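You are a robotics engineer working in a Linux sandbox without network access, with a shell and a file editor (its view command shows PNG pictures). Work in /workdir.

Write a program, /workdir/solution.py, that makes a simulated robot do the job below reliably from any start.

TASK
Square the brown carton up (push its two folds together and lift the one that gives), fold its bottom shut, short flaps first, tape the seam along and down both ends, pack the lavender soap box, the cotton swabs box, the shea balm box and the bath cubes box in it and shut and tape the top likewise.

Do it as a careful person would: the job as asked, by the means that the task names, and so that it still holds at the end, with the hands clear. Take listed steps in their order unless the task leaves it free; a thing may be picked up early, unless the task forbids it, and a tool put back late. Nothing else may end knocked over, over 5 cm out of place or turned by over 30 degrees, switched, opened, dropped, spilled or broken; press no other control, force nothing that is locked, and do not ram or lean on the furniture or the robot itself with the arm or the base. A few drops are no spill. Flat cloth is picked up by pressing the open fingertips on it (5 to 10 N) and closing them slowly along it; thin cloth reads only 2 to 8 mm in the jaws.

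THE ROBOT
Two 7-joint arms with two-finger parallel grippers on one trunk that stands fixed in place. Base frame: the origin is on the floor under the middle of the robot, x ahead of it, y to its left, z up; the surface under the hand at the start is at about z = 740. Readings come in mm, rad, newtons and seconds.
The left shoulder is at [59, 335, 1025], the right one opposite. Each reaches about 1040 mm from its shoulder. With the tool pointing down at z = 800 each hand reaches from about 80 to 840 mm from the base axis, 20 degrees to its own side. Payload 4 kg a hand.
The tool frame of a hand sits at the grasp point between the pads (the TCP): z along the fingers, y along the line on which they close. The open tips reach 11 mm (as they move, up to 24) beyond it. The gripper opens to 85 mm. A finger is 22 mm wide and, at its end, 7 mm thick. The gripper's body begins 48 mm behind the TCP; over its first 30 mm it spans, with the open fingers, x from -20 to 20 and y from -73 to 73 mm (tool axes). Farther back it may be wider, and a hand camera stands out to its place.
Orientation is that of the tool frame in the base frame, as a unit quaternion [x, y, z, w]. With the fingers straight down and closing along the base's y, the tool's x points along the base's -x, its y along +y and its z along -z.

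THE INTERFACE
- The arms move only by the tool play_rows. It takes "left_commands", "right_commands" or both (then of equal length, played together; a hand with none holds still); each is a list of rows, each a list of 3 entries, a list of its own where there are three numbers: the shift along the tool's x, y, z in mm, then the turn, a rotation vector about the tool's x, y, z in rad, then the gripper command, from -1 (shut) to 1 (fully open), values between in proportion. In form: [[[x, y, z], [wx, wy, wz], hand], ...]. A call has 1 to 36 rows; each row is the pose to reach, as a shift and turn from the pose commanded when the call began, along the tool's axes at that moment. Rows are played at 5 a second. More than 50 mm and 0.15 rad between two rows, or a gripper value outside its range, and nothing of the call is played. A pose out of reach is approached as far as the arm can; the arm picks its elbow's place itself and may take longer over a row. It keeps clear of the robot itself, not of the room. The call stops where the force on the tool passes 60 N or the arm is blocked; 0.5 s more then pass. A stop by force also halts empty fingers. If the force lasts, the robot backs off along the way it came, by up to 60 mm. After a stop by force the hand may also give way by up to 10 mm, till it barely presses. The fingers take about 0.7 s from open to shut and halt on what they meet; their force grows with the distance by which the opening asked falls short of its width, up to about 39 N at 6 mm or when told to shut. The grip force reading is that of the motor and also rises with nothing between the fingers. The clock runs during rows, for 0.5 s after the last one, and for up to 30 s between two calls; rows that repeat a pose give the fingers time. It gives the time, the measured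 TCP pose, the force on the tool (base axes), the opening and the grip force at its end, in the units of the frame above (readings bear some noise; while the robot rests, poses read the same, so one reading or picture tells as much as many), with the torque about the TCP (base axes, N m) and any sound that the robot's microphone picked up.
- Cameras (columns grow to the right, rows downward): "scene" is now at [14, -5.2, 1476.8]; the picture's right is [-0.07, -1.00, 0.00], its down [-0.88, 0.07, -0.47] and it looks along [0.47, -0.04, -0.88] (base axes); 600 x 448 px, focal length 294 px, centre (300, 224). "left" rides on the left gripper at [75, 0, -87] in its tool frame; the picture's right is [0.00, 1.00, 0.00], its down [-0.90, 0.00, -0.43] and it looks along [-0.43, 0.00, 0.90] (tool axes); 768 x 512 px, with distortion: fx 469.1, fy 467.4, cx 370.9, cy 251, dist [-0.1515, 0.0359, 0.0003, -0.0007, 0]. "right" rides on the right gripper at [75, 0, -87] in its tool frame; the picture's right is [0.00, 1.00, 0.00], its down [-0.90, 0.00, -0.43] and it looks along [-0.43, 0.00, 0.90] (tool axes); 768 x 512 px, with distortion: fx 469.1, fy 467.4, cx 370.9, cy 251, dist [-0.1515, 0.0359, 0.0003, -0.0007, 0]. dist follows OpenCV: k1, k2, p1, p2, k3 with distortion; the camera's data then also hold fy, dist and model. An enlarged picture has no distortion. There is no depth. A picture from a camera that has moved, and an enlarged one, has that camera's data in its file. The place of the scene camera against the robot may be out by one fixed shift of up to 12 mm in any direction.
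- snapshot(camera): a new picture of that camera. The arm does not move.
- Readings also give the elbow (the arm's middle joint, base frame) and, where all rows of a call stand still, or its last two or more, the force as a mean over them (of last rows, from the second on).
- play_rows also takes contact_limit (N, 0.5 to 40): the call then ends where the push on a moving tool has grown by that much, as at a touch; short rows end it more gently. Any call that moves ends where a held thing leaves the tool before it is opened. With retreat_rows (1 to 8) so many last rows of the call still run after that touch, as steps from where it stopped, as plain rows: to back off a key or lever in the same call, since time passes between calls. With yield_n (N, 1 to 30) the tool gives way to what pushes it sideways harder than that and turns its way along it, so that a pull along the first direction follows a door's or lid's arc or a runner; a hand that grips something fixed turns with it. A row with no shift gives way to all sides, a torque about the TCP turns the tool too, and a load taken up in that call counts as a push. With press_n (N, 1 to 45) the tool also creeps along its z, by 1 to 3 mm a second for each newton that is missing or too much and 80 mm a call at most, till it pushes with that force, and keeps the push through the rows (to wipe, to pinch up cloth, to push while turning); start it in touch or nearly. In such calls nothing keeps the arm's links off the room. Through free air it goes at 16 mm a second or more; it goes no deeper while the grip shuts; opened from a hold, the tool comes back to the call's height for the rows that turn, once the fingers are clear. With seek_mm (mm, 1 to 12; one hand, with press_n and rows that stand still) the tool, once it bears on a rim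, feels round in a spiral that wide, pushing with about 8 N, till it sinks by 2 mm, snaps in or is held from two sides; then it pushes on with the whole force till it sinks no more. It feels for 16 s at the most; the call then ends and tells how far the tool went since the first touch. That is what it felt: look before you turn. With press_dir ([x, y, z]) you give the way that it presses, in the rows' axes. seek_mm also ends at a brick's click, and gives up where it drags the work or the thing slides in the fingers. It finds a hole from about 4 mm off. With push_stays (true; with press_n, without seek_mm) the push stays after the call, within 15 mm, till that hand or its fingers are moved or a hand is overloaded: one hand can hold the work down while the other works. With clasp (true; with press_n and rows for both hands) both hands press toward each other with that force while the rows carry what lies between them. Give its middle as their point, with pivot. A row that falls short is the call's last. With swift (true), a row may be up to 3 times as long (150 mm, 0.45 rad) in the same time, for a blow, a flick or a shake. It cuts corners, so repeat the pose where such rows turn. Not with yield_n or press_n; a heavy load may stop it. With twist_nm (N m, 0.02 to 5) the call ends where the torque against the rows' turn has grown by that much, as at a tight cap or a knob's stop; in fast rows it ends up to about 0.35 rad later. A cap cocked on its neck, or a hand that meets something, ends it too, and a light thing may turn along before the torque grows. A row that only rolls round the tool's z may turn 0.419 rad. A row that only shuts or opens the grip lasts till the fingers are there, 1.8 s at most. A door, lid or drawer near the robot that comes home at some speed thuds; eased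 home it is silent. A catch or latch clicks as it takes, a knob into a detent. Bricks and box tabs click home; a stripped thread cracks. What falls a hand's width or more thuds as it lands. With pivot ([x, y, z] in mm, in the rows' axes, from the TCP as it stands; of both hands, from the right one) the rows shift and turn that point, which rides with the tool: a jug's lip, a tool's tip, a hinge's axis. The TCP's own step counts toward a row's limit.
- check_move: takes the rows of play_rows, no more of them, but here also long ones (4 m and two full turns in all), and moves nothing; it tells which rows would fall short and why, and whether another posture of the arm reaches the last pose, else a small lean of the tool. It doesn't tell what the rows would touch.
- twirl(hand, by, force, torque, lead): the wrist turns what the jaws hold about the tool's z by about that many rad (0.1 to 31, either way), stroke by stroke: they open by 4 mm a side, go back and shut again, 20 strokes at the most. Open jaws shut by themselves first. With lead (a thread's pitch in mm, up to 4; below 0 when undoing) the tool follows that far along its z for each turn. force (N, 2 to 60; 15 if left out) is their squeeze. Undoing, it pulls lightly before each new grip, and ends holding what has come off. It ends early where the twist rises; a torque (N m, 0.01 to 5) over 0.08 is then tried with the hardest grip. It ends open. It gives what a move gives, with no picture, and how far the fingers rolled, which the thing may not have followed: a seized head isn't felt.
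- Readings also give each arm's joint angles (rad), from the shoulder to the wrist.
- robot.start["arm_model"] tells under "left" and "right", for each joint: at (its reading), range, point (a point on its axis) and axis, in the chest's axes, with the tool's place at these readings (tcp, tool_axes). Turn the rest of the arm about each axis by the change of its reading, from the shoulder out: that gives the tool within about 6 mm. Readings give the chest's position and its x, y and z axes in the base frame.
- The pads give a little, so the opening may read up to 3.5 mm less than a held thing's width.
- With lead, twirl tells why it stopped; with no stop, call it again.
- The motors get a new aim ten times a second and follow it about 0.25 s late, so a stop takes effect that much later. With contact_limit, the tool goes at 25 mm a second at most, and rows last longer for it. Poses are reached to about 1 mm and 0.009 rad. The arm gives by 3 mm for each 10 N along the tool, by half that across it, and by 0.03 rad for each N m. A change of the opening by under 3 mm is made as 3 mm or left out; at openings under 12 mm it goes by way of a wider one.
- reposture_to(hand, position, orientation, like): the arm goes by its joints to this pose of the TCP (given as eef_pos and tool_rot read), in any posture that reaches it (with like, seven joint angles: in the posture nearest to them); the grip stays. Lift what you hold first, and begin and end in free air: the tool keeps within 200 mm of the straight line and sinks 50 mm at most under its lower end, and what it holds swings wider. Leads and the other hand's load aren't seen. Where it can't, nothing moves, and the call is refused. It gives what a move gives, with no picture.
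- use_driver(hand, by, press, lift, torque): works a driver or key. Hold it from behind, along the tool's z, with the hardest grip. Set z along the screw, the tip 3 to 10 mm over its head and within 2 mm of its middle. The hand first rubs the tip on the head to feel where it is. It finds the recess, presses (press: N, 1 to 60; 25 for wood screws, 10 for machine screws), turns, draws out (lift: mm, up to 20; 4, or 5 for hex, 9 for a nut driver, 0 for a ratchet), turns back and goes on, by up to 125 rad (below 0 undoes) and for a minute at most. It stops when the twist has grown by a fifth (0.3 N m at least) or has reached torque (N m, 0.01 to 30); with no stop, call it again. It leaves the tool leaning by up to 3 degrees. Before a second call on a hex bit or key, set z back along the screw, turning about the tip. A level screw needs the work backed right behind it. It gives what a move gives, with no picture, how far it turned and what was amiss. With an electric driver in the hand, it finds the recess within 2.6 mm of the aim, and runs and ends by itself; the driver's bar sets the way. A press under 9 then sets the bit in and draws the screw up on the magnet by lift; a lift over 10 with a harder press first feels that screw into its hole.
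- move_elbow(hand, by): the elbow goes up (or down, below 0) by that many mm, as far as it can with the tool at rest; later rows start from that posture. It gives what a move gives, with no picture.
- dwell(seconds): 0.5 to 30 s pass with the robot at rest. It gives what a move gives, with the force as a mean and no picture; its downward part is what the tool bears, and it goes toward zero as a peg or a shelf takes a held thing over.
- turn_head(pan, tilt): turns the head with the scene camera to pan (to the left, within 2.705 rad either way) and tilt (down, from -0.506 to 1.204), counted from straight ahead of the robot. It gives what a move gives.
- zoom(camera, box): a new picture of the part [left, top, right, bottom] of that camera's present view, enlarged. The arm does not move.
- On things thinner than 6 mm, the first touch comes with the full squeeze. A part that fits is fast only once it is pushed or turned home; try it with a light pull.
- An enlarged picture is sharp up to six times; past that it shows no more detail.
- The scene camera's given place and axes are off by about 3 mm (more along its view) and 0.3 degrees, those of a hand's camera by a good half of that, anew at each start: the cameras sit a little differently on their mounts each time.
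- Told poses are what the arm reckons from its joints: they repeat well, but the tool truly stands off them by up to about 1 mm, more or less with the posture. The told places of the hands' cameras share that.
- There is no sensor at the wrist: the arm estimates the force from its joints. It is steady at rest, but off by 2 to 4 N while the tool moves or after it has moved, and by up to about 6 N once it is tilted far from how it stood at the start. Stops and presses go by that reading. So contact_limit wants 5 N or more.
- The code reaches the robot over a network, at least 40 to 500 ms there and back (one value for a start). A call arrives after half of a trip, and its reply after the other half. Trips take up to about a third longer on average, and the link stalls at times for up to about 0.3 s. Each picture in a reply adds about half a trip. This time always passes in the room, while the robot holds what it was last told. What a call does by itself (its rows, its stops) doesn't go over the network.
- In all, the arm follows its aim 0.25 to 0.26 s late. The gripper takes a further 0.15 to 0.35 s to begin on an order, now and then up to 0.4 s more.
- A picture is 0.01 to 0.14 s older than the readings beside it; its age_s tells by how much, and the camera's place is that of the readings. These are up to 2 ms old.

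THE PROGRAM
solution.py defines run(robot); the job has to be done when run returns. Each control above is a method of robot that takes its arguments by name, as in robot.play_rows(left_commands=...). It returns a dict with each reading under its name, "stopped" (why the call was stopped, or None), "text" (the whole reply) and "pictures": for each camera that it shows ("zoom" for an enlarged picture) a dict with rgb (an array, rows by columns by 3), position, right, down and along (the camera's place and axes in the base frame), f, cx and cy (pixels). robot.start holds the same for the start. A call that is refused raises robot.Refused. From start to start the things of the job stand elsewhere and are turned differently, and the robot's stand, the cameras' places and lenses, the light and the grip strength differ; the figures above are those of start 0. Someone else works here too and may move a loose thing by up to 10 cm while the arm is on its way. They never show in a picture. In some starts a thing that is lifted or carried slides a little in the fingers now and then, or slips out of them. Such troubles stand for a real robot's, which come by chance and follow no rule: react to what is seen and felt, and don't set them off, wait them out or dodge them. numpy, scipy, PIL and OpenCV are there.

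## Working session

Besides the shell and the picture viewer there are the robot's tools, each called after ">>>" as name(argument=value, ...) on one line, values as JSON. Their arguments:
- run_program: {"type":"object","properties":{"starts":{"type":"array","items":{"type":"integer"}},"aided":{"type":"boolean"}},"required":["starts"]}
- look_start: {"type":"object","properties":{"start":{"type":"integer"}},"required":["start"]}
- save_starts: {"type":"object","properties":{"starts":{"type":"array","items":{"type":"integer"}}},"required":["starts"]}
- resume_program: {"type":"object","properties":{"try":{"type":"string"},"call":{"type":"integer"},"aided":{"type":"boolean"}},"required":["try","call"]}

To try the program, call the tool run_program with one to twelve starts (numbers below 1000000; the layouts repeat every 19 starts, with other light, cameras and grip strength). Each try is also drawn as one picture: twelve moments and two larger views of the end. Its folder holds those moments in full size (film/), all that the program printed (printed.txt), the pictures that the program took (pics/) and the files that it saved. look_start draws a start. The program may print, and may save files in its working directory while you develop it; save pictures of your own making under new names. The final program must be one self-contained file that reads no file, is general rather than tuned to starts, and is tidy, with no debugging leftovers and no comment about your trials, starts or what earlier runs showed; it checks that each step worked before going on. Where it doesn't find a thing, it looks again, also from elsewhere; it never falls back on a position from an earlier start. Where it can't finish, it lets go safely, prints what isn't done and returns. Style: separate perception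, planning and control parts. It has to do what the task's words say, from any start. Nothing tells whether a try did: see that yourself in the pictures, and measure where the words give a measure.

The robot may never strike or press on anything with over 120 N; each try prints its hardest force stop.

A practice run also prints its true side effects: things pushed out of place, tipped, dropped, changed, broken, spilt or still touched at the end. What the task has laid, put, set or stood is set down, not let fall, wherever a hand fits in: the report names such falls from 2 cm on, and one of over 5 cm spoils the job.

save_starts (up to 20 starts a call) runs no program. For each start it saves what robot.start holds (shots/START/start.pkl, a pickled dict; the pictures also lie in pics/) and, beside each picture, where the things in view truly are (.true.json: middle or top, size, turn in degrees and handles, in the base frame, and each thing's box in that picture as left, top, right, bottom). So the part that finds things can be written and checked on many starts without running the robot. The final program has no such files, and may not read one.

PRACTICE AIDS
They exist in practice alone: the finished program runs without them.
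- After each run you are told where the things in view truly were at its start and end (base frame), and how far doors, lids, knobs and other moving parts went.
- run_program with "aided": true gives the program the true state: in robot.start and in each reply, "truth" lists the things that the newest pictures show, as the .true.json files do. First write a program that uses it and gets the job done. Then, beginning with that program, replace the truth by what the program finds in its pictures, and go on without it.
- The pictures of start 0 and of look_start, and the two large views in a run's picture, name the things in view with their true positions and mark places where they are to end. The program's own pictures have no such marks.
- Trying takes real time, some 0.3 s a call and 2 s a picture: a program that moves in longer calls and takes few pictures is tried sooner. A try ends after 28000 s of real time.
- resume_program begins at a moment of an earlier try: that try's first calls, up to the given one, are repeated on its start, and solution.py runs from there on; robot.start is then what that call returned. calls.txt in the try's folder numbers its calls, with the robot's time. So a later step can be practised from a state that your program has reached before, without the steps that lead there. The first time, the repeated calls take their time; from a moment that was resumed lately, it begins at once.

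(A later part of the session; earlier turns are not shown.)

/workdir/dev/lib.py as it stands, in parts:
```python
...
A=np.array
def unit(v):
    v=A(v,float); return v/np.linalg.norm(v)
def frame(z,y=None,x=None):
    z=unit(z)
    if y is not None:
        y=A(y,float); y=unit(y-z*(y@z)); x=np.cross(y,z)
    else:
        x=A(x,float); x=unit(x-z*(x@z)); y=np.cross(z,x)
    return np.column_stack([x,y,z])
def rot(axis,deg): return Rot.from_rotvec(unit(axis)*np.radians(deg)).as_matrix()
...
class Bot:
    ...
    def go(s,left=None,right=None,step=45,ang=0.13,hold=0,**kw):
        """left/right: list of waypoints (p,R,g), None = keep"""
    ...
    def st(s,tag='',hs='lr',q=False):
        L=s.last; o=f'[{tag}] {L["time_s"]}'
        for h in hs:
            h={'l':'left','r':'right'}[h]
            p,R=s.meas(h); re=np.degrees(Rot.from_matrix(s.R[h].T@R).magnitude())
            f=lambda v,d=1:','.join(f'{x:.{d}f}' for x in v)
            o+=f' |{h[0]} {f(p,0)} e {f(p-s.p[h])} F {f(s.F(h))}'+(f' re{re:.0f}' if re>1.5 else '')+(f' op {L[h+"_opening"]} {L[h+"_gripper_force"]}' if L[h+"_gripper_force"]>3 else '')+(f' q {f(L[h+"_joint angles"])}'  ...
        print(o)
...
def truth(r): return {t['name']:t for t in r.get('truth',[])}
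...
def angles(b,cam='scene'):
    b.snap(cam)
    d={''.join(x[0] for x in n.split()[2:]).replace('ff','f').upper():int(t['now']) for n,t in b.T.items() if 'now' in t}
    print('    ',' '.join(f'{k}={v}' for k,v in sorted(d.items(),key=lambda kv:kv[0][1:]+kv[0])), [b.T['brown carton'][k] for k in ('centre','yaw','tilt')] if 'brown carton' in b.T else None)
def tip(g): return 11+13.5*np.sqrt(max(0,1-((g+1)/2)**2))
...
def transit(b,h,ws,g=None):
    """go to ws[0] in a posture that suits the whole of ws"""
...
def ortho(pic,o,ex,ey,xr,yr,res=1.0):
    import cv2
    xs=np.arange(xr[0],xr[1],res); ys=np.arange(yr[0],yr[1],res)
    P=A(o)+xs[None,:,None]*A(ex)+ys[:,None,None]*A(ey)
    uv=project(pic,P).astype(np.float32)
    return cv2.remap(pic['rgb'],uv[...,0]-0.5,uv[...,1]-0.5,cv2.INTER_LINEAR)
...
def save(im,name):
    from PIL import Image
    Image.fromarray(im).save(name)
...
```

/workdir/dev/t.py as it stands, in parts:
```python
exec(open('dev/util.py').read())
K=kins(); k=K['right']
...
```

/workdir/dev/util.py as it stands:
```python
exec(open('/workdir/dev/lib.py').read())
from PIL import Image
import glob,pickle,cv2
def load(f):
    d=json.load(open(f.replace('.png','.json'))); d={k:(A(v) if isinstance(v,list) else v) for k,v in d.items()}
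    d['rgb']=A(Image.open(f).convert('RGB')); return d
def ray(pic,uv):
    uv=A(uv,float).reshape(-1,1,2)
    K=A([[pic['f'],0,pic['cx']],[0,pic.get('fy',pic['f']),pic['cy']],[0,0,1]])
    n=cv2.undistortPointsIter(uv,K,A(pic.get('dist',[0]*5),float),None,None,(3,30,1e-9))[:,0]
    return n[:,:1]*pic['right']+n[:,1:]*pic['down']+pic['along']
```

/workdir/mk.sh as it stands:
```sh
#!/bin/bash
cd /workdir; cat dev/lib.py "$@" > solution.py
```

View /workdir/v/a.png

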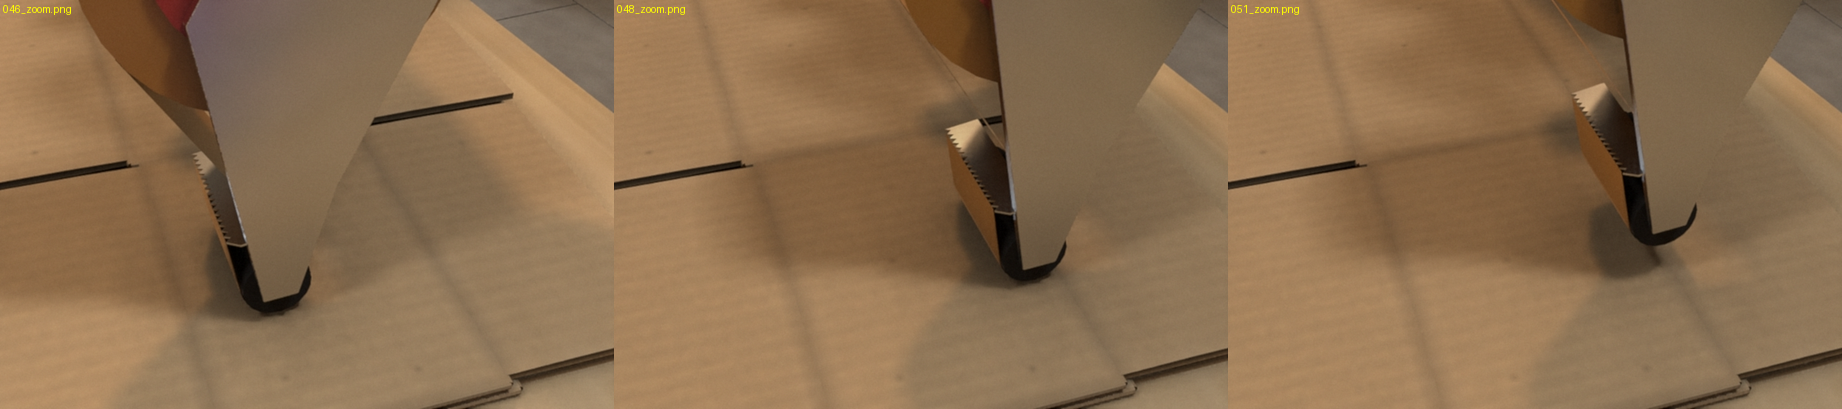

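```bash
cd /workdir
cat dev/e3.py; for r in 006 007 008 009 010; do echo == $r; tail -12 runs/${r}_start0/printed.txt | cut -c1-220; tail -1 runs/${r}_start0/calls.txt; done
```

```text
def run(robot):
    b=Bot(robot)
    a=np.radians(-96)
    u=A([np.cos(a),np.sin(a),0]); w=np.cross(Z,u)
    b.R['left']=frame(-Z,x=-u); b.R['right']=frame(-Z,x=u); b.g={'left':.5,'right':.5}
    pr=b.p['right'].copy(); t0=np.radians(36.4)
    b.go(left=(b.p['left']+3*u,)); pl=b.p['left'].copy()
    def arc(th,s=0): return pr+150*((np.cos(np.radians(th))-np.cos(t0))*u+(np.sin(np.radians(th))-np.sin(t0))*Z)+s*u
    def sweep(t1,t2,s=0): b.go(right=[(arc(t,s),) for t in np.linspace(t1,t2,int(abs(t2-t1)/3)+2)],hold=3)
    sweep(36,65); b.st(65); angles(b)
    sweep(65,36); b.go(right=(b.p['right']+15*u,)); b.st('rel'); angles(b)
    robot.dwell(seconds=10); angles(b)
    b.go(right=(arc(36),))
    sweep(36,60)
    tp=pl-Z*18
    R=rot(w,-25)@b.R['left']; print(R[:,2],u)
    b.go(left=(tp+50*u+Z*3-R[:,2]*18,R),right=(arc(60,50),),step=8,hold=2); b.st('shift'); angles(b)
    sweep(60,80,50); b.st(80); angles(b)
    sweep(80,95,50); b.st(95); angles(b)
    sweep(95,60,50); b.go(right=(b.p['right']+25*u,)); b.st('rel'); angles(b)
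    robot.dwell(seconds=10); angles(b)
== 006
[20] t=46.8
    l p=[541.4 -19.9 760.4] err=[1.9 4.6 0.5] rerr=0.5 F=[-1.2  9.   1.2] op=64.4 gf=0.9 q=[0.25, 1.16, -0.87, 1.24, -2.25, -1.14, 0.49]
    r p=[ 505.4 -406.5  803.6] err=[-1.1 -4.5  0.4] rerr=0.6 F=[  2.8 -10.5  -0.2] op=64.4 gf=0.4 q=[-0.38, 0.68, -0.31, 1.8, 0.32, 0.7, -1.78]
    {'left wall': 2.0, 'left top flap': 0.0, 'left bottom flap': 0.0, 'back wall': 178.0, 'front top flap': 0.0, 'front bottom flap': 0.0, 'back top flap': 0.0, 'back bottom flap': 0.0} {'centre': [529.0, -139.0, 755.0],
[30] t=49.3
    l p=[542.5 -16.4 760.1] err=[3.  8.1 0.2] rerr=1.0 F=[-1.4 13.1  1.7] op=64.8 gf=1.6 q=[0.24, 1.16, -0.87, 1.24, -2.25, -1.14, 0.5]
    r p=[ 507.  -399.4  828.2] err=[-0.5 -8.4  1.3] rerr=0.9 F=[  2.3 -15.1   2. ] op=64.4 gf=0.1 q=[-0.36, 0.64, -0.33, 1.78, 0.3, 0.77, -1.78]
    {'left wall': 2.0, 'left top flap': 0.0, 'left bottom flap': 0.0, 'back wall': 178.0, 'front top flap': 0.0, 'front bottom flap': 0.0, 'back top flap': 0.0, 'back bottom flap': 0.0} {'centre': [530.0, -135.0, 762.0],
[45] t=52.1
    l p=[544.3  -9.9 760. ] err=[ 4.8 14.6  0.1] rerr=1.6 F=[-1.4 20.8  4.1] op=64.8 gf=1.3 q=[0.24, 1.16, -0.87, 1.24, -2.25, -1.15, 0.5]
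    r p=[ 508.4 -384.3  861.9] err=[ -1.2 -17.1   3.9] rerr=1.5 F=[ -0.8 -29.    7.1] op=64.8 gf=1.8 q=[-0.34, 0.58, -0.35, 1.75, 0.29, 0.85, -1.82]
    {'left wall': 2.0, 'left top flap': 0.0, 'left bottom flap': 0.0, 'back wall': 178.0, 'front top flap': 0.0, 'front bottom flap': 0.0, 'back top flap': 0.0, 'back bottom flap': 0.0} {'centre': [532.0, -126.0, 772.0],
26 52.3 s snapshot
== 007
[3] 47.3 |l 542,-23,761 e 1.5,7.7,0.2 F -1.4,17.1,3.8 |r 506,-412,761 e -0.8,-7.7,-0.5 F -0.9,-18.0,0.3
     BBF=0 FBF=0 LBF=0 BTF=0 FTF=0 LTF=0 BW=178 LW=2 [[529.0, -143.0, 742.0], -95.0, 0]
[4] 49.0 |l 542,-23,760 e 2.2,9.8,-0.1 F -1.6,18.5,4.1 |r 506,-412,761 e -1.0,-9.5,-0.3 F -1.3,-20.7,0.2
     BBF=0 FBF=0 LBF=0 BTF=0 FTF=0 LTF=0 BW=178 LW=2 [[530.0, -142.0, 742.0], -96.0, 0]
[5] 50.6 |l 543,-23,761 e 3.1,11.7,0.2 F -1.6,21.9,4.8 |r 506,-412,762 e -0.9,-11.4,-0.2 F -1.1,-22.2,0.1
     BBF=0 FBF=0 LBF=0 BTF=0 FTF=0 LTF=0 BW=178 LW=2 [[530.0, -142.0, 742.0], -96.0, 0]
[6] 52.3 |l 543,-23,761 e 3.7,13.5,0.2 F -2.1,24.8,5.6 |r 506,-412,762 e -1.1,-13.1,0.3 F -1.1,-25.1,0.4
     BBF=0 FBF=0 LBF=0 BTF=0 FTF=0 LTF=0 BW=177 LW=2 [[530.0, -143.0, 742.0], -96.0, 0]
[7] 54.0 |l 544,-23,761 e 4.0,15.4,0.2 F -1.8,27.4,6.1 re2 |r 505,-412,763 e -1.6,-15.1,0.3 F -1.5,-27.6,0.6
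     BBF=0 FBF=0 LBF=0 BTF=0 FTF=0 LTF=0 BW=177 LW=3 [[530.0, -143.0, 742.0], -96.0, 0]
[8] 55.6 |l 544,-24,760 e 4.3,17.2,-0.1 F -2.0,29.0,6.6 re2 |r 505,-412,762 e -1.9,-17.0,-0.2 F -1.5,-30.4,1.2
     BBF=0 FBF=0 LBF=0 BTF=0 FTF=0 LTF=0 BW=177 LW=2 [[530.0, -143.0, 742.0], -96.0, 0]
33 55.8 s snapshot
== 008
[8] 65.9 |l 545,-24,760 e 5.3,16.7,0.1 F -0.3,28.4,5.8 re2 |r 506,-409,792 e -1.3,-14.1,1.5 F 0.2,-26.0,3.4 re2
     BBF=0 LBF=0 RBF=0 BTF=0 FTF=0 LTF=0 RTF=0 BW=165 LW=14 RW=14 [[531.0, -144.0, 742.0], -96.0, 0]
[10] 68.1 |l 544,-24,760 e 4.9,16.1,-0.3 F 0.0,27.1,5.4 re2 |r 507,-407,803 e -0.3,-12.2,2.2 F 0.1,-23.0,3.7
     FBF=0 LBF=0 RBF=0 BTF=0 FTF=0 LTF=0 RTF=0 BW=161 LW=18 RW=18 [[531.0, -145.0, 742.0], -96.0, 0]
[10] 70.3 |l 544,-26,760 e 4.9,14.5,-0.1 F 0.3,25.3,4.4 |r 507,-405,813 e -0.1,-10.2,2.0 F 0.1,-20.8,4.1
     FBF=0 LBF=0 RBF=0 BTF=0 FTF=0 LTF=0 RTF=0 BW=157 LW=22 RW=22 [[531.0, -146.0, 742.0], -96.0, 0]
[10] 72.6 |l 544,-28,760 e 4.3,12.4,-0.4 F 0.4,22.1,2.7 |r 507,-403,823 e -0.2,-8.1,2.3 F -0.2,-17.9,5.8
     FBF=0 LBF=0 RBF=0 BTF=0 FTF=0 LTF=0 RTF=0 BW=152 LW=27 RW=27 [[531.0, -148.0, 742.0], -96.0, 0]
[10] 75.0 |l 543,-29,760 e 3.8,11.2,-0.3 F 0.2,20.4,2.5 |r 507,-399,834 e -0.4,-7.6,2.8 F 1.8,-16.5,6.1
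     FBF=0 LBF=0 RBF=0 BTF=0 FTF=0 LTF=0 RTF=0 BW=148 LW=31 RW=31 [[530.0, -150.0, 742.0], -96.0, 0]
[10] 77.5 |l 543,-30,760 e 3.6,10.8,-0.4 F 0.0,19.7,2.2 |r 508,-393,844 e -0.2,-6.7,3.3 F 1.0,-16.6,8.0
     FBF=0 LBF=0 RBF=0 BTF=0 FTF=0 LTF=0 RTF=0 BW=143 LW=36 RW=36 [[530.0, -151.0, 742.0], -96.0, 0]
54 77.7 s snapshot
== 009
     BBF=0 LBF=0 RBF=0 BTF=0 FTF=0 LTF=0 RTF=0 BW=137 LW=42 RW=42 [[527.0, -167.0, 742.0], -95.0, 0]
     BBF=0 LBF=0 RBF=0 BTF=0 FTF=0 LTF=0 RTF=0 BW=137 LW=42 RW=42 [[526.0, -167.0, 742.0], -95.0, 0]
[-0.  -0.4 -0.9] [-0.1 -1.   0. ]
[shift] 104.8 |l 536,-87,762 e -2.5,-12.3,0.3 F 0.1,2.1,-1.3 |r 507,-389,881 e 0.0,7.6,-3.5 F 1.0,-1.7,0.5
     BBF=0 FBF=0 LBF=0 RBF=0 BTF=0 FTF=0 LTF=0 RTF=0 BW=111 LW=68 RW=68 [[523.0, -216.0, 750.0], -95.0, 2]
[80] 107.9 |l 536,-87,762 e -2.5,-12.4,0.3 F -0.1,1.8,-1.2 |r 512,-340,899 e -0.6,8.1,-3.7 F 0.8,-3.7,1.0
     BBF=0 FBF=0 LBF=0 RBF=0 BTF=0 FTF=0 LTF=0 RTF=0 BW=93 LW=86 RW=86 [[523.0, -217.0, 755.0], -95.0, 4]
[95] 110.8 |l 541,-76,761 e 3.0,-1.1,-0.2 F 0.1,19.5,-0.1 re3 |r 515,-315,901 e -1.6,-5.7,-3.3 F -0.7,-21.8,1.5
     BBF=0 FBF=0 LBF=0 RBF=0 BTF=0 FTF=0 LTF=0 RTF=0 BW=87 LW=93 RW=93 [[526.0, -207.0, 756.0], -96.0, 4]
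[rel] 115.7 |l 536,-87,762 e -2.4,-12.1,0.4 F -1.0,1.0,-0.3 |r 505,-414,881 e 0.6,8.2,-3.8 F 0.8,-1.9,-0.4
     BBF=0 FBF=0 LBF=0 RBF=0 BTF=0 FTF=0 LTF=0 RTF=0 BW=120 LW=59 RW=59 [[523.0, -214.0, 742.0], -95.0, 0]
     BBF=0 FBF=0 LBF=0 RBF=0 BTF=0 FTF=0 LTF=0 RTF=0 BW=120 LW=59 RW=59 [[523.0, -214.0, 742.0], -95.0, 0]
74 126.6 s snapshot
== 010
transit right 0.06 1000.0 [-0.5  1.1 -0.9  1.9 -1.3  0.8  0.4]
[] 12.4 |l 401,450,1100 e 0.6,-0.3,-0.2 F 0.0,0.9,-0.9 q -0.7,0.1,-0.4,1.6,0.1,1.5,2.6 |r 520,-0,980 e -0.5,-0.3,0.1 F 0.7,0.0,0.2 q -0.5,1.1,-0.9,1.9,-1.3,0.8,0.4
transit right 0.02 0.02 [-0.5  1.1 -0.9  1.9 -1.3  0.8  0.4]
[] 16.2 |l 401,450,1100 e 0.6,-0.3,-0.2 F 0.1,0.8,-0.9 q -0.7,0.1,-0.4,1.6,0.1,1.5,2.6 |r 521,0,980 e 0.6,0.3,0.3 F 0.4,-1.0,0.1 op 0.0 30.4 q -0.5,1.1,-0.9,1.9,-1.3,0.8,0.4
transit right 0.03 0.02 [-0.6  1.3 -1.1  1.9 -1.   0.5 -1.4]
[] 21.4 |l 401,450,1100 e 0.6,-0.3,-0.2 F 0.1,0.8,-0.9 q -0.7,0.1,-0.4,1.6,0.1,1.5,2.6 |r 520,-0,980 e 0.3,-0.2,-0.4 F -0.2,-0.2,0.9 op 0.0 31.4 q -0.4,1.0,-0.7,1.9,-1.4,0.9,-1.2
transit right 0.11 0.32 [-0.2  0.9 -0.4  1.9  1.6 -1.2  0.4]
[] 26.7 |l 401,450,1100 e 0.6,-0.3,-0.1 F -0.1,0.8,-1.0 q -0.7,0.1,-0.4,1.6,0.1,1.5,2.6 |r 520,-0,980 e 0.0,-0.2,-0.4 F 1.1,0.0,0.4 op 0.0 31.1 q -0.4,1.0,-0.6,1.9,-1.4,1.0,-2.7
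14 26.9 s zoom
```

```bash
cd /workdir && cat > dev/e7.py <<'E'
def vee(B,u,th,d=36,press=0,gam=None):
    t=np.radians(th); ga=np.radians(th/2+10 if gam is None else gam)
    zt=-np.cos(ga)*u-np.sin(ga)*Z; n=-np.sin(ga)*u+np.cos(ga)*Z
    z1=3.5+150*np.sin(t); z2=z1-d*np.cos(ga); u2=(3.5+z2*np.cos(t))/np.sin(t)
    T2=B+u2*u+z2*Z
    g=d/42.5-1
    return T2+n*d/2-zt*tip(g)-press*(np.cos(t)*u+np.sin(t)*Z),frame(zt,x=np.cross(Z,u)),g
def run(robot):
    b=Bot(robot); T=truth(robot.start)
    c=A(T['brown carton']['centre']); a=np.radians(T['brown carton']['yaw'])
    u=A([np.cos(a),np.sin(a),0]); w=np.cross(Z,u)
    o=c-110*u; o[2]=740
    RL=frame(-Z,x=-u); RR=frame(-Z,x=u); g=0.5; zt=20
    transit(b,'left',[(o-25*u+Z*220,RL),(o-25*u+Z*20,RL),(o+30*u+Z*20,rot(w,-20)@RL)],g)
    transit(b,'right',[(o+395*u+Z*220,RR),(o+395*u+Z*20,RR),(o+300*u+Z*150,RR)],g); b.st(q=True)
    b.go(left=(o-25*u+Z*40,),right=(o+395*u+Z*40,))
    b.go(left=[(o-25*u+Z*zt,),(o+6*u+Z*zt,)],right=[(o+395*u+Z*zt,),(o+362*u+Z*zt,)],step=5,hold=2); b.st('push')
    L=[];R=[]
    for th in (1,2,3,4,6,8,11,14,18,22,26,30,35,40,45,50,55,60):
        t=np.radians(th); pre=17*np.clip((45-th)/30,0,1)
        L.append((o+(-11+pre)*u+Z*zt,)); R.append((o+(229+150*np.cos(t)-pre)*u+Z*(zt+150*np.sin(t)),))
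    b.go(left=L,right=R,step=4,hold=2); b.st('lift'); angles(b)
    b.go(right=[(b.p['right']+u*50-Z*20,),(b.p['right']+u*70+Z*60,)],step=10); angles(b)
    b.mem.update(u=u,w=w,o=o)
    c=A(b.T['brown carton']['centre']); o=c-110*u; o[2]=740
    th0=b.T['brown carton left wall']['now']
    R=rot(w,-20)@RL; sh=40
    b.go(left=(o+(sh-11)*u+Z*6-R[:,2]*18,R),step=8,hold=2); b.st('shift'); angles(b)
    c=A(b.T['brown carton']['centre']); B=c+110*u; B[2]=743.5
    ws=[vee(B,u,t) for t in np.arange(th0,86,3)]
    p,R,g=ws[0]
    transit(b,'right',[(p-R[:,2]*70,R)]+ws+[vee(B,u,135)],g)
    b.go(right=ws,step=8,hold=2); b.st('85',q=True); angles(b)
    b.go(right=vee(B,u,85,press=4),step=8,hold=2); b.st('press')
    b.go(left=[(b.p['left']-u*15+Z*10,),(b.p['left']-u*90+Z*200,)]); b.st('left off'); angles(b)
    last=85
    for th in (100,115,125,135):
        b.go(right=[vee(B,u,t,press=4) for t in np.linspace(last,th,6)],step=8,hold=2); b.st(th); angles(b)
        if th>110:
            b.go(right=[vee(B,u,t) for t in np.linspace(th,65,20)],step=8,hold=2); b.st('back'); angles(b)
            b.go(right=[vee(B,u,t,press=4) for t in np.linspace(65,th,20)],step=8,hold=2)
        last=th
        if th>110: break
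E
./mk.sh dev/e7.py
```

```text
(no output)
```

>>> run_program(starts=[0], aided=true)

```text
start 0: the program ran to its end; ended at 78 s after 26 calls; force stops 0; side effects: none; picture: runs/018_start0/film.png
truly, at the start (base frame, mm): brown carton middle [529.0, -145.0, 742.0], turned -95.0 degrees; lavender soap box middle [592.0, 80.0, 761.0], turned 34.0 degrees; brown carton inside top [484.0, -141.0, 818.0], turned -95.0 degrees; cotton swabs box middle [592.0, 238.0, 764.0], turned 34.0 degrees; shea balm box middle [666.0, 131.0, 764.0], turned 34.0 degrees; bath cubes box middle [518.0, 187.0, 762.0], turned 34.0 degrees; grey goods tray middle [592.0, 159.0, 746.0], turned 34.0 degrees; brown carton left wall middle [532.0, -110.0, 748.0], turned to 2.0 degrees (shut 90.0, open 0.0); brown carton back wall middle [515.0, -294.0, 751.0], turned to 178.0 degrees (shut 90.0, open 0.0); brown carton front bottom flap middle [440.0, -136.0, 742.0], turned to 0.0 degrees (shut 90.0, open 0.0); brown carton left bottom flap middle [448.0, -102.0, 748.0], turned to 0.0 degrees (shut 90.0, open 0.0); brown carton back bottom flap middle [426.0, -286.0, 751.0], turned to 0.0 degrees (shut 90.0, open 0.0); brown carton front top flap middle [617.0, -153.0, 742.0], turned to 0.0 degrees (shut 90.0, open 0.0); brown carton left top flap middle [617.0, -118.0, 748.0], turned to 0.0 degrees (shut 90.0, open 0.0); brown carton back top flap middle [603.0, -303.0, 751.0], turned to 0.0 degrees (shut 90.0, open 0.0); carton leaflet middle [877.0, -251.0, 873.0], turned -92.0 degrees
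truly, at the end (base frame, mm): brown carton middle [526.0, -175.0, 742.0], turned -95.0 degrees; lavender soap box middle [592.0, 75.0, 761.0], turned 35.0 degrees; brown carton inside top [481.0, -171.0, 818.0], turned -95.0 degrees; cotton swabs box middle [590.0, 233.0, 764.0], turned 35.0 degrees; shea balm box middle [666.0, 127.0, 764.0], turned 35.0 degrees; bath cubes box middle [517.0, 181.0, 762.0], turned 35.0 degrees; brown carton back wall middle [514.0, -324.0, 754.0], turned to 176.7 degrees (shut 90.0, open 0.0); brown carton left wall middle [529.0, -140.0, 750.0], turned to 3.3 degrees (shut 90.0, open 0.0); brown carton front bottom flap middle [437.0, -168.0, 742.0], turned to 0.0 degrees (shut 90.0, open 0.0); brown carton front top flap middle [614.0, -182.0, 742.0], turned to 0.0 degrees (shut 90.0, open 0.0); brown carton back bottom flap middle [425.0, -317.0, 754.0], turned to 0.0 degrees (shut 90.0, open 0.0); brown carton back top flap middle [602.0, -331.0, 754.0], turned to 0.0 degrees (shut 90.0, open 0.0); brown carton left bottom flap middle [444.0, -133.0, 750.0], turned to 0.0 degrees (shut 90.0, open 0.0); brown carton left top flap middle [614.0, -147.0, 750.0], turned to 0.0 degrees (shut 90.0, open 0.0); grey goods tray middle [591.0, 154.0, 746.0], turned 35.0 degrees; red tape gun middle [545.0, -559.0, 769.0], turned -2.0 degrees
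truly, parts that move: brown carton left wall turns from 90 (shut) to 0 (open) degrees: 2 at the start, 2 to 61.3 on the way, 3.3 at the end; brown carton back wall turns from 90 (shut) to 0 (open) degrees: 178 at the start, 118.7 to 178 on the way, 176.7 at the end; brown carton front bottom flap turns from 90 (shut) to 0 (open) degrees: 0 at the start, 0 to 0 on the way, 0 at the end; brown carton left bottom flap turns from 90 (shut) to 0 (open) degrees: 0 at the start, 0 to 0 on the way, 0 at the end; brown carton back bottom flap turns from 90 (shut) to 0 (open) degrees: 0 at the start, 0 to 0 on the way, 0 at the end; brown carton front top flap turns from 90 (shut) to 0 (open) degrees: 0 at the start, 0 to 0 on the way, 0 at the end; brown carton left top flap turns from 90 (shut) to 0 (open) degrees: 0 at the start, 0 to 0 on the way, 0 at the end; brown carton back top flap turns from 90 (shut) to 0 (open) degrees: 0 at the start, 0 to 0 on the way, 0 at the end
transit left 0.16 1000.0 [ 0.2  0.9 -1.   1.  -2.4 -1.5  0.6]
transit right 0.1 1000.0 [-0.6  0.5 -0.5  1.6  0.3  1.1 -1.7]
[] 25.7 |l 541,-11,960 e 0.3,-0.1,-0.2 F 0.3,-0.9,0.0 q 0.2,0.9,-1.0,1.0,-2.4,-1.5,0.6 |r 504,-429,960 e -0.5,-0.4,-0.1 F 0.5,-1.5,0.7 q -0.5,0.5,-0.5,1.6,0.2,1.1,-1.6
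[push] 30.5 |l 542,-25,760 e 4.2,16.4,0.1 F -2.0,25.3,4.8 re2 |r 506,-414,761 e -1.2,-17.5,0.8 F 0.6,-27.2,0.2 re2
[lift] 41.2 |l 540,-23,759 e 0.4,1.8,-1.2 F -0.9,3.0,-2.2 |r 513,-339,890 e 0.7,-0.8,0.2 F 1.5,-3.4,0.8
     BBF=0 FBF=0 LBF=0 RBF=0 BTF=0 FTF=0 LTF=0 BW=118 LW=61 [[528.0, -145.0, 743.0], -95.0, 1]
     BBF=0 FBF=0 LBF=0 RBF=0 BTF=0 FTF=0 LTF=0 BW=161 LW=18 [[528.0, -147.0, 742.0], -95.0, 0]
[shift] 47.3 |l 536,-61,763 e 0.2,-0.5,0.3 F -0.2,0.6,-0.5 |r 506,-408,950 e 0.3,0.2,-0.1 F 0.3,0.2,0.9
     BBF=0 FBF=0 LBF=0 RBF=0 BTF=0 FTF=0 LTF=0 BW=163 LW=16 [[525.0, -185.0, 742.0], -95.0, 0]
transit right 0.06 0.48 [-0.9  1.3 -0.3  1.3 -0.6  1.5  1. ]
[85] 59.3 |l 536,-60,764 e 0.2,-0.0,0.9 F -0.4,0.2,3.3 q 0.1,1.2,-1.0,1.4,-2.3,-0.8,0.5 |r 514,-312,904 e -0.3,-0.8,0.4 F 0.8,-1.6,0.6 q -1.0,1.0,-1.2,1.7,0.2,0.9,-0.1
     BBF=0 FBF=0 LBF=0 BTF=0 FTF=0 LTF=0 BW=176 LW=3 [[526.0, -175.0, 742.0], -95.0, 0]
[press] 60.7 |l 536,-60,764 e 0.2,-0.0,0.9 F -0.4,0.2,3.4 |r 514,-309,900 e -0.2,0.2,-0.4 F 0.1,-0.6,0.3
[left off] 62.7 |l 544,29,963 e 0.4,-0.1,0.2 F -0.3,0.2,-1.7 |r 514,-309,900 e -0.1,0.3,-0.4 F 0.3,-0.6,0.1
     BBF=0 FBF=0 LBF=0 BTF=0 FTF=0 LTF=0 BW=176 LW=3 [[526.0, -175.0, 742.0], -95.0, 0]
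[100] 65.1 |l 544,29,963 e 0.4,-0.1,0.2 F 0.0,0.2,-1.7 |r 518,-272,902 e 0.2,-0.5,0.0 F 2.6,-2.5,0.3
     BBF=0 FBF=0 LBF=0 BTF=0 FTF=0 LTF=0 BW=176 LW=3 [[526.0, -175.0, 742.0], -95.0, 0]
[115] 67.6 |l 544,30,963 e 0.4,0.0,0.2 F 0.0,0.3,-1.7 |r 520,-234,894 e -0.4,-0.1,0.4 F 1.3,-2.3,-0.3
     BBF=0 FBF=0 LBF=0 BTF=0 FTF=0 LTF=0 BW=176 LW=3 [[526.0, -175.0, 742.0], -95.0, 0]
[back] 72.9 |l 544,29,963 e 0.4,-0.1,0.2 F 0.0,-0.2,-2.3 |r 510,-356,885 e 0.1,0.0,-0.2 F -0.1,-0.5,0.1
     BBF=0 FBF=0 LBF=0 BTF=0 FTF=0 LTF=0 BW=176 LW=3 [[526.0, -175.0, 742.0], -95.0, 0]
```

View /workdir/runs/018_start0/film.png

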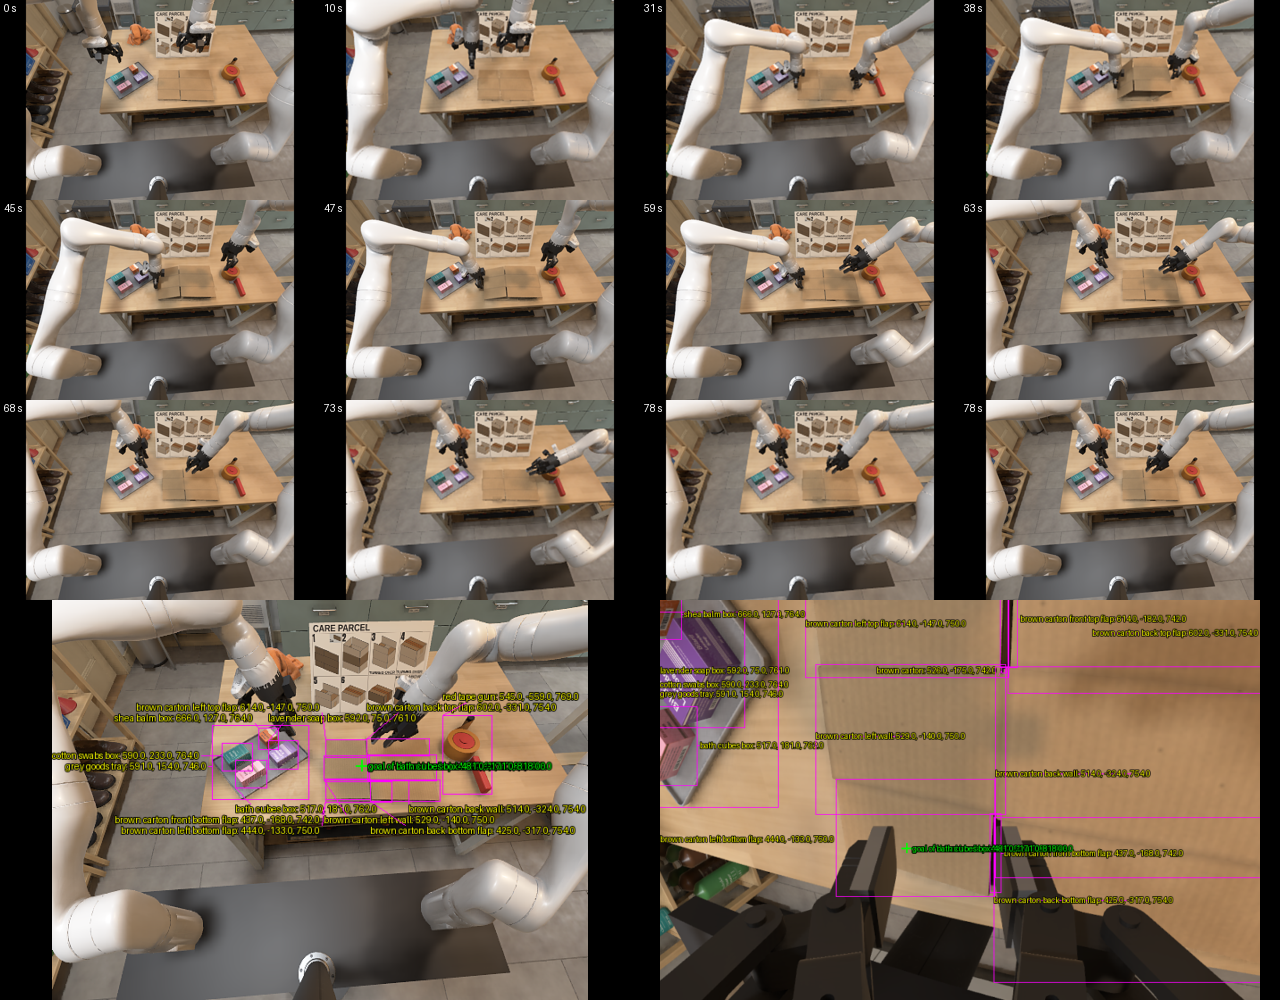

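```bash
cd /workdir && cat runs/018_start0/calls.txt | tr '\n' ';'; ls runs/018_start0/film runs/018_start0/pics
```

```text
1 9.9 s reposture_to;2 11.4 s play_rows;3 24.3 s reposture_to;4 25.7 s play_rows;5 27.3 s play_rows;6 30.5 s play_rows;7 38.4 s play_rows;8 41.2 s play_rows;9 41.4 s snapshot;10 45.1 s play_rows;11 45.2 s snapshot;12 47.3 s play_rows;13 47.5 s snapshot;14 51.4 s play_rows;15 59.3 s play_rows;16 59.4 s snapshot;17 60.7 s play_rows;18 62.7 s play_rows;19 62.9 s snapshot;20 65.1 s play_rows;21 65.3 s snapshot;22 67.6 s play_rows;23 67.8 s snapshot;24 72.9 s play_rows;25 73.0 s snapshot;26 78.1 s play_rows;runs/018_start0/film:
00_0s.png
01_10s.png
02_31s.png
03_38s.png
04_45s.png
05_47s.png
06_59s.png
07_63s.png
08_68s.png
09_73s.png
10_78s.png
11_78s.png

runs/018_start0/pics:
000_left.json
000_left.png
000_right.json
000_right.png
000_scene.json
000_scene.png
013_scene.json
013_scene.png
015_scene.json
015_scene.png
017_scene.json
017_scene.png
021_scene.json
021_scene.png
024_scene.json
024_scene.png
026_scene.json
026_scene.png
028_scene.json
028_scene.png
031_scene.json
031_scene.png
```

```bash
cd /workdir && python3 - <<'E'
from PIL import Image
import glob
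fs=sorted(glob.glob('runs/018_start0/pics/0*_scene.png'))[:6]
W=Image.new('RGB',(3*600,2*400))
for i,f in enumerate(fs):
    W.paste(Image.open(f).crop((160,100,370,240)).resize((600,400),Image.BICUBIC),((i%3)*600,(i//3)*400))
W.save('v/a.png')
E
```

```text
(no output)
```

View /workdir/v/a.png

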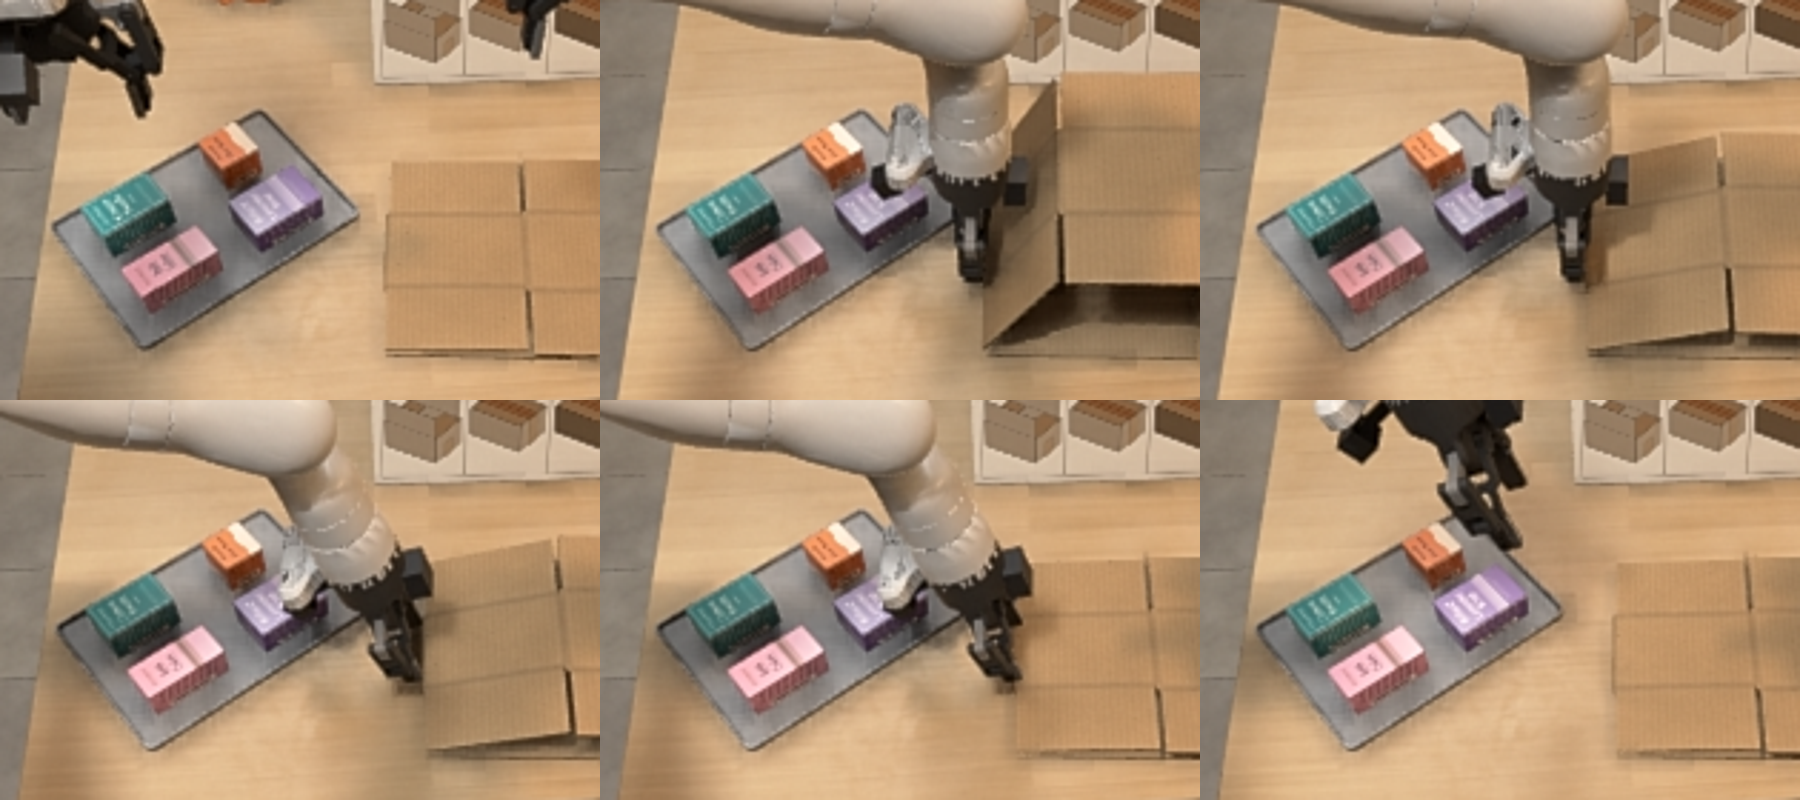

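```bash
cd /workdir && cat > dev/lay.py <<'E'
exec(open('dev/util.py').read())
import cv2,pickle
def rect(c,yaw,x0,x1,y0,y1):
    a=np.radians(yaw); u=A([np.cos(a),np.sin(a)]); w=A([-u[1],u[0]])
    return A([A(c[:2])+x*u+y*w for x,y in ((x0,y0),(x1,y0),(x1,y1),(x0,y1))])
def dens(P): return np.vstack([P[i]+np.linspace(0,1,60)[:,None]*(P[(i+1)%len(P)]-P[i]) for i in range(len(P))])
def dist(P,Q): return np.linalg.norm(dens(P)[:,None]-dens(Q)[None],axis=2).min()
ims=[]
for s in range(19):
    T={t['name']:t for t in json.load(open(f'shots/{s}/pics/000_scene.true.json'))}
    pic=pickle.load(open(f'shots/{s}/start.pkl','rb'))['pictures']['scene']
    im=np.ascontiguousarray(ortho(pic,A([1000,500,740.]),-Y,-X,(0,1350),(0,900),3))
    f=lambda P:np.int32(np.c_[(500-P[:,1])/3,(1000-P[:,0])/3])
    c=T['brown carton']; C=rect(c['centre'],c['yaw'],-110,260,-126,126)
    t=T['grey goods tray']; Tr=rect(t['centre'],t['yaw'],-100,100,-140,140)
    l=T['carton leaflet']; L=rect(l['centre'],l['yaw'],-210,210,-96,96)
    g=T.get('red tape gun'); G=rect(g['centre'],g['yaw'],-153,153,-62,62) if g else None
    for P in (C,Tr,L,G):
        if P is not None: cv2.polylines(im,[f(P)],True,(0,0,255),1)
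    cv2.putText(im,str(s),(5,20),0,0.7,(255,0,0),2)
    print(s,c['centre'][:2],c['yaw'],'tray %.0f'%dist(C,Tr),'leaf %.0f'%dist(C,L),'gun %.0f'%dist(C,G) if g else '')
    ims.append(im)
ims.append(ims[0]*0)
save(np.vstack([np.hstack(ims[i:i+4]) for i in range(0,20,4)]),'v/a.png')
E
python3 dev/lay.py
```

```text
Traceback (most recent call last):
  File "/workdir/dev/lay.py", line 10, in <module>
    T={t['name']:t for t in json.load(open(f'shots/{s}/pics/000_scene.true.json'))}
       ~^^^^^^^^
TypeError: string indices must be integers, not 'str'
```

View /workdir/v/a.png

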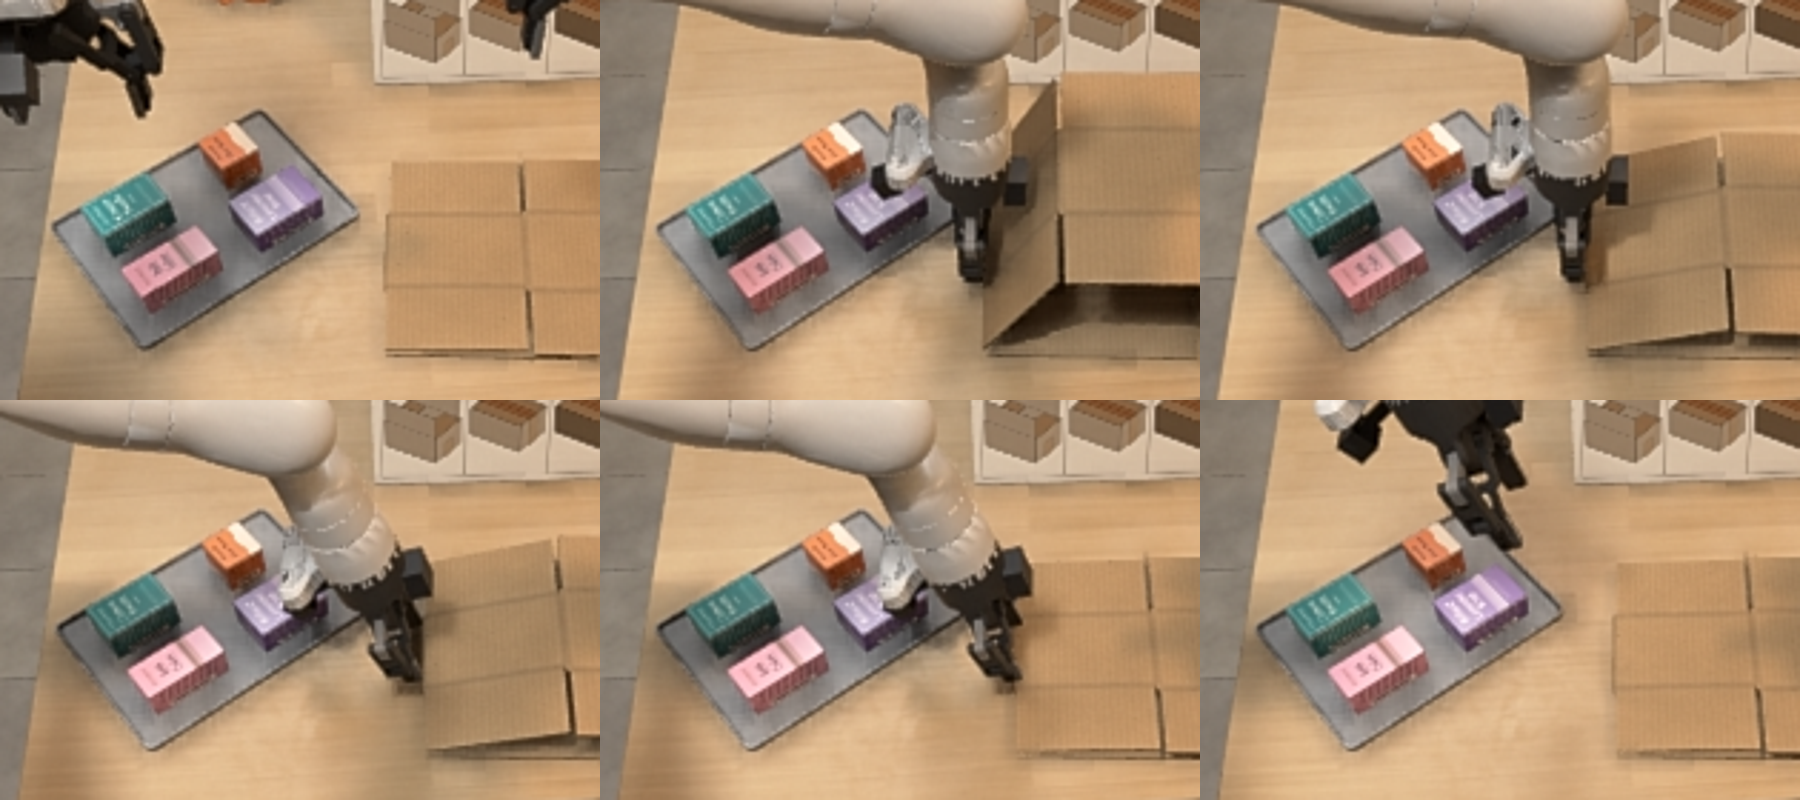

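```bash
cd /workdir && sed -i "s/000_scene.true.json'))}/000_scene.true.json'))['things']}/" dev/lay.py && python3 dev/lay.py
```

```text
0 [529.0, -145.0] -95.0 tray 27 leaf 124 
1 [463.0, -148.0] -121.0 tray 39 leaf 55 
2 [411.0, -220.0] -121.0 tray 186 leaf 69 
3 [440.0, -125.0] -90.0 tray 104 leaf 108 Traceback (most recent call last):
  File "/workdir/dev/lay.py", line 14, in <module>
    c=T['brown carton']; C=rect(c['centre'],c['yaw'],-110,260,-126,126)
      ~^^^^^^^^^^^^^^^^
KeyError: 'brown carton'
```

View /workdir/v/a.png

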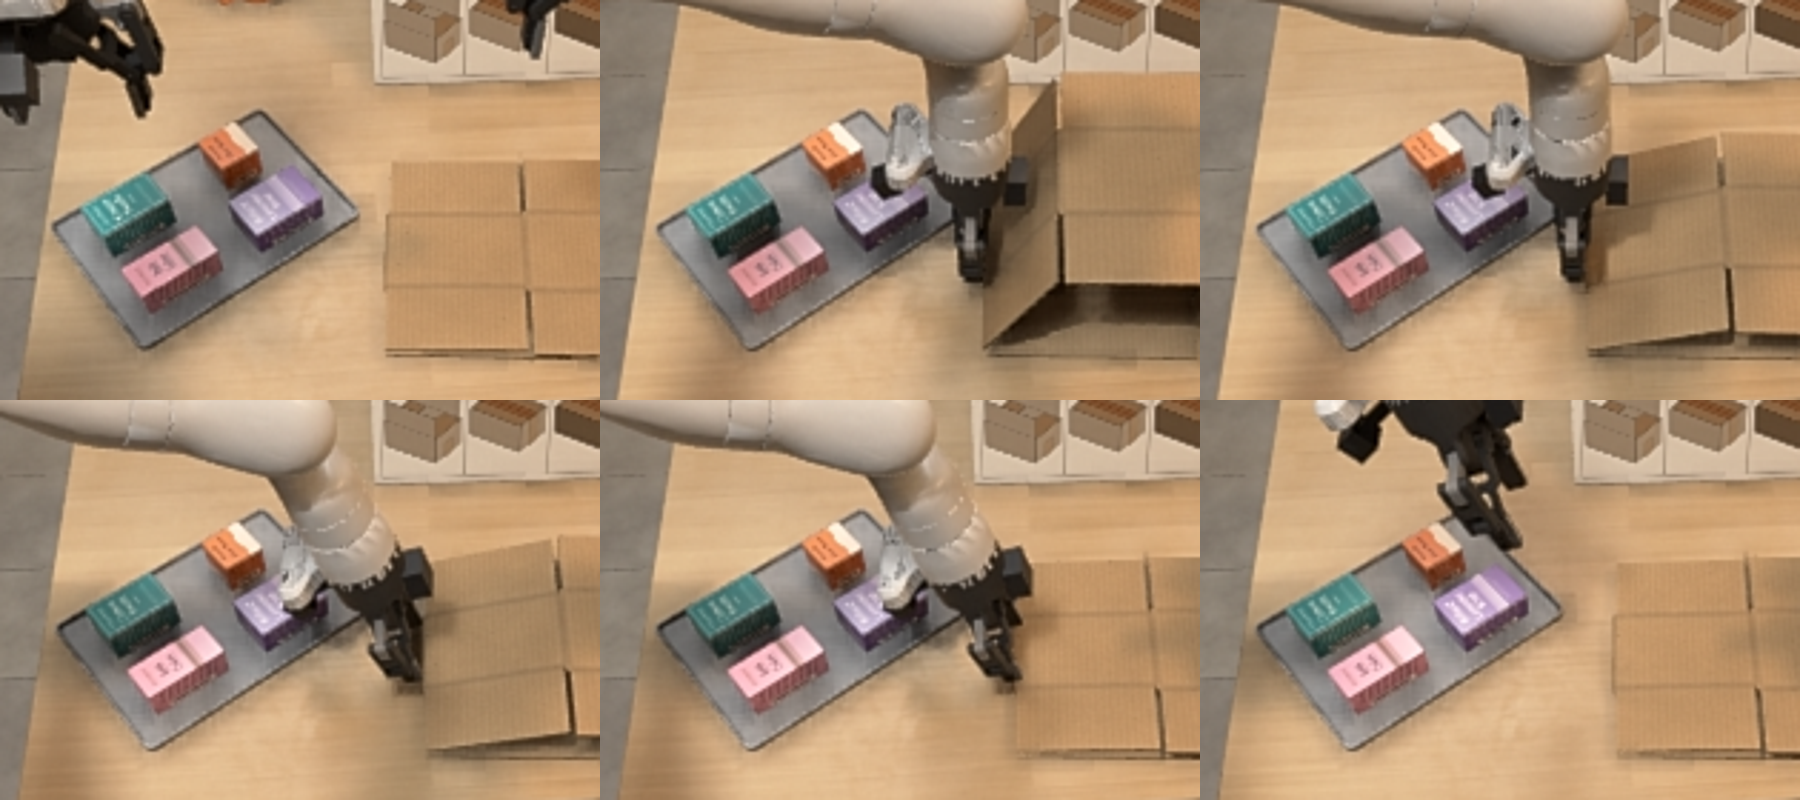

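```bash
cd /workdir && cat >> dev/util.py <<'E'
def truth0(s):
    T={}
    for c in ('left','right','scene'):
        T.update({t['name']:t for t in json.load(open(f'/workdir/shots/{s}/pics/000_{c}.true.json'))['things']})
    if 'brown carton' not in T:
        l=A(T['brown carton left wall']['centre']); k=A(T['brown carton back wall']['centre']); u=unit((k-l)*[1,1,0])
        T['brown carton']=dict(centre=(l+35*u).round().tolist(),yaw=round(np.degrees(np.arctan2(u[1],u[0]))))
    return T
E
sed -i "s/T={t\['name'\].*/T=truth0(s)/" dev/lay.py && python3 dev/lay.py
```

```text
0 [529.0, -145.0] -95.0 tray 27 leaf 124 
1 [463.0, -148.0] -121.0 tray 39 leaf 55 
2 [411.0, -220.0] -121.0 tray 186 leaf 69 
3 [440.0, -125.0] -90.0 tray 104 leaf 108 
4 [363.0, -181.0] -61 tray 33 leaf 23 gun 46Traceback (most recent call last):
  File "/workdir/dev/lay.py", line 16, in <module>
    l=T['carton leaflet']; L=rect(l['centre'],l['yaw'],-210,210,-96,96)
      ~^^^^^^^^^^^^^^^^^^
KeyError: 'carton leaflet'
```

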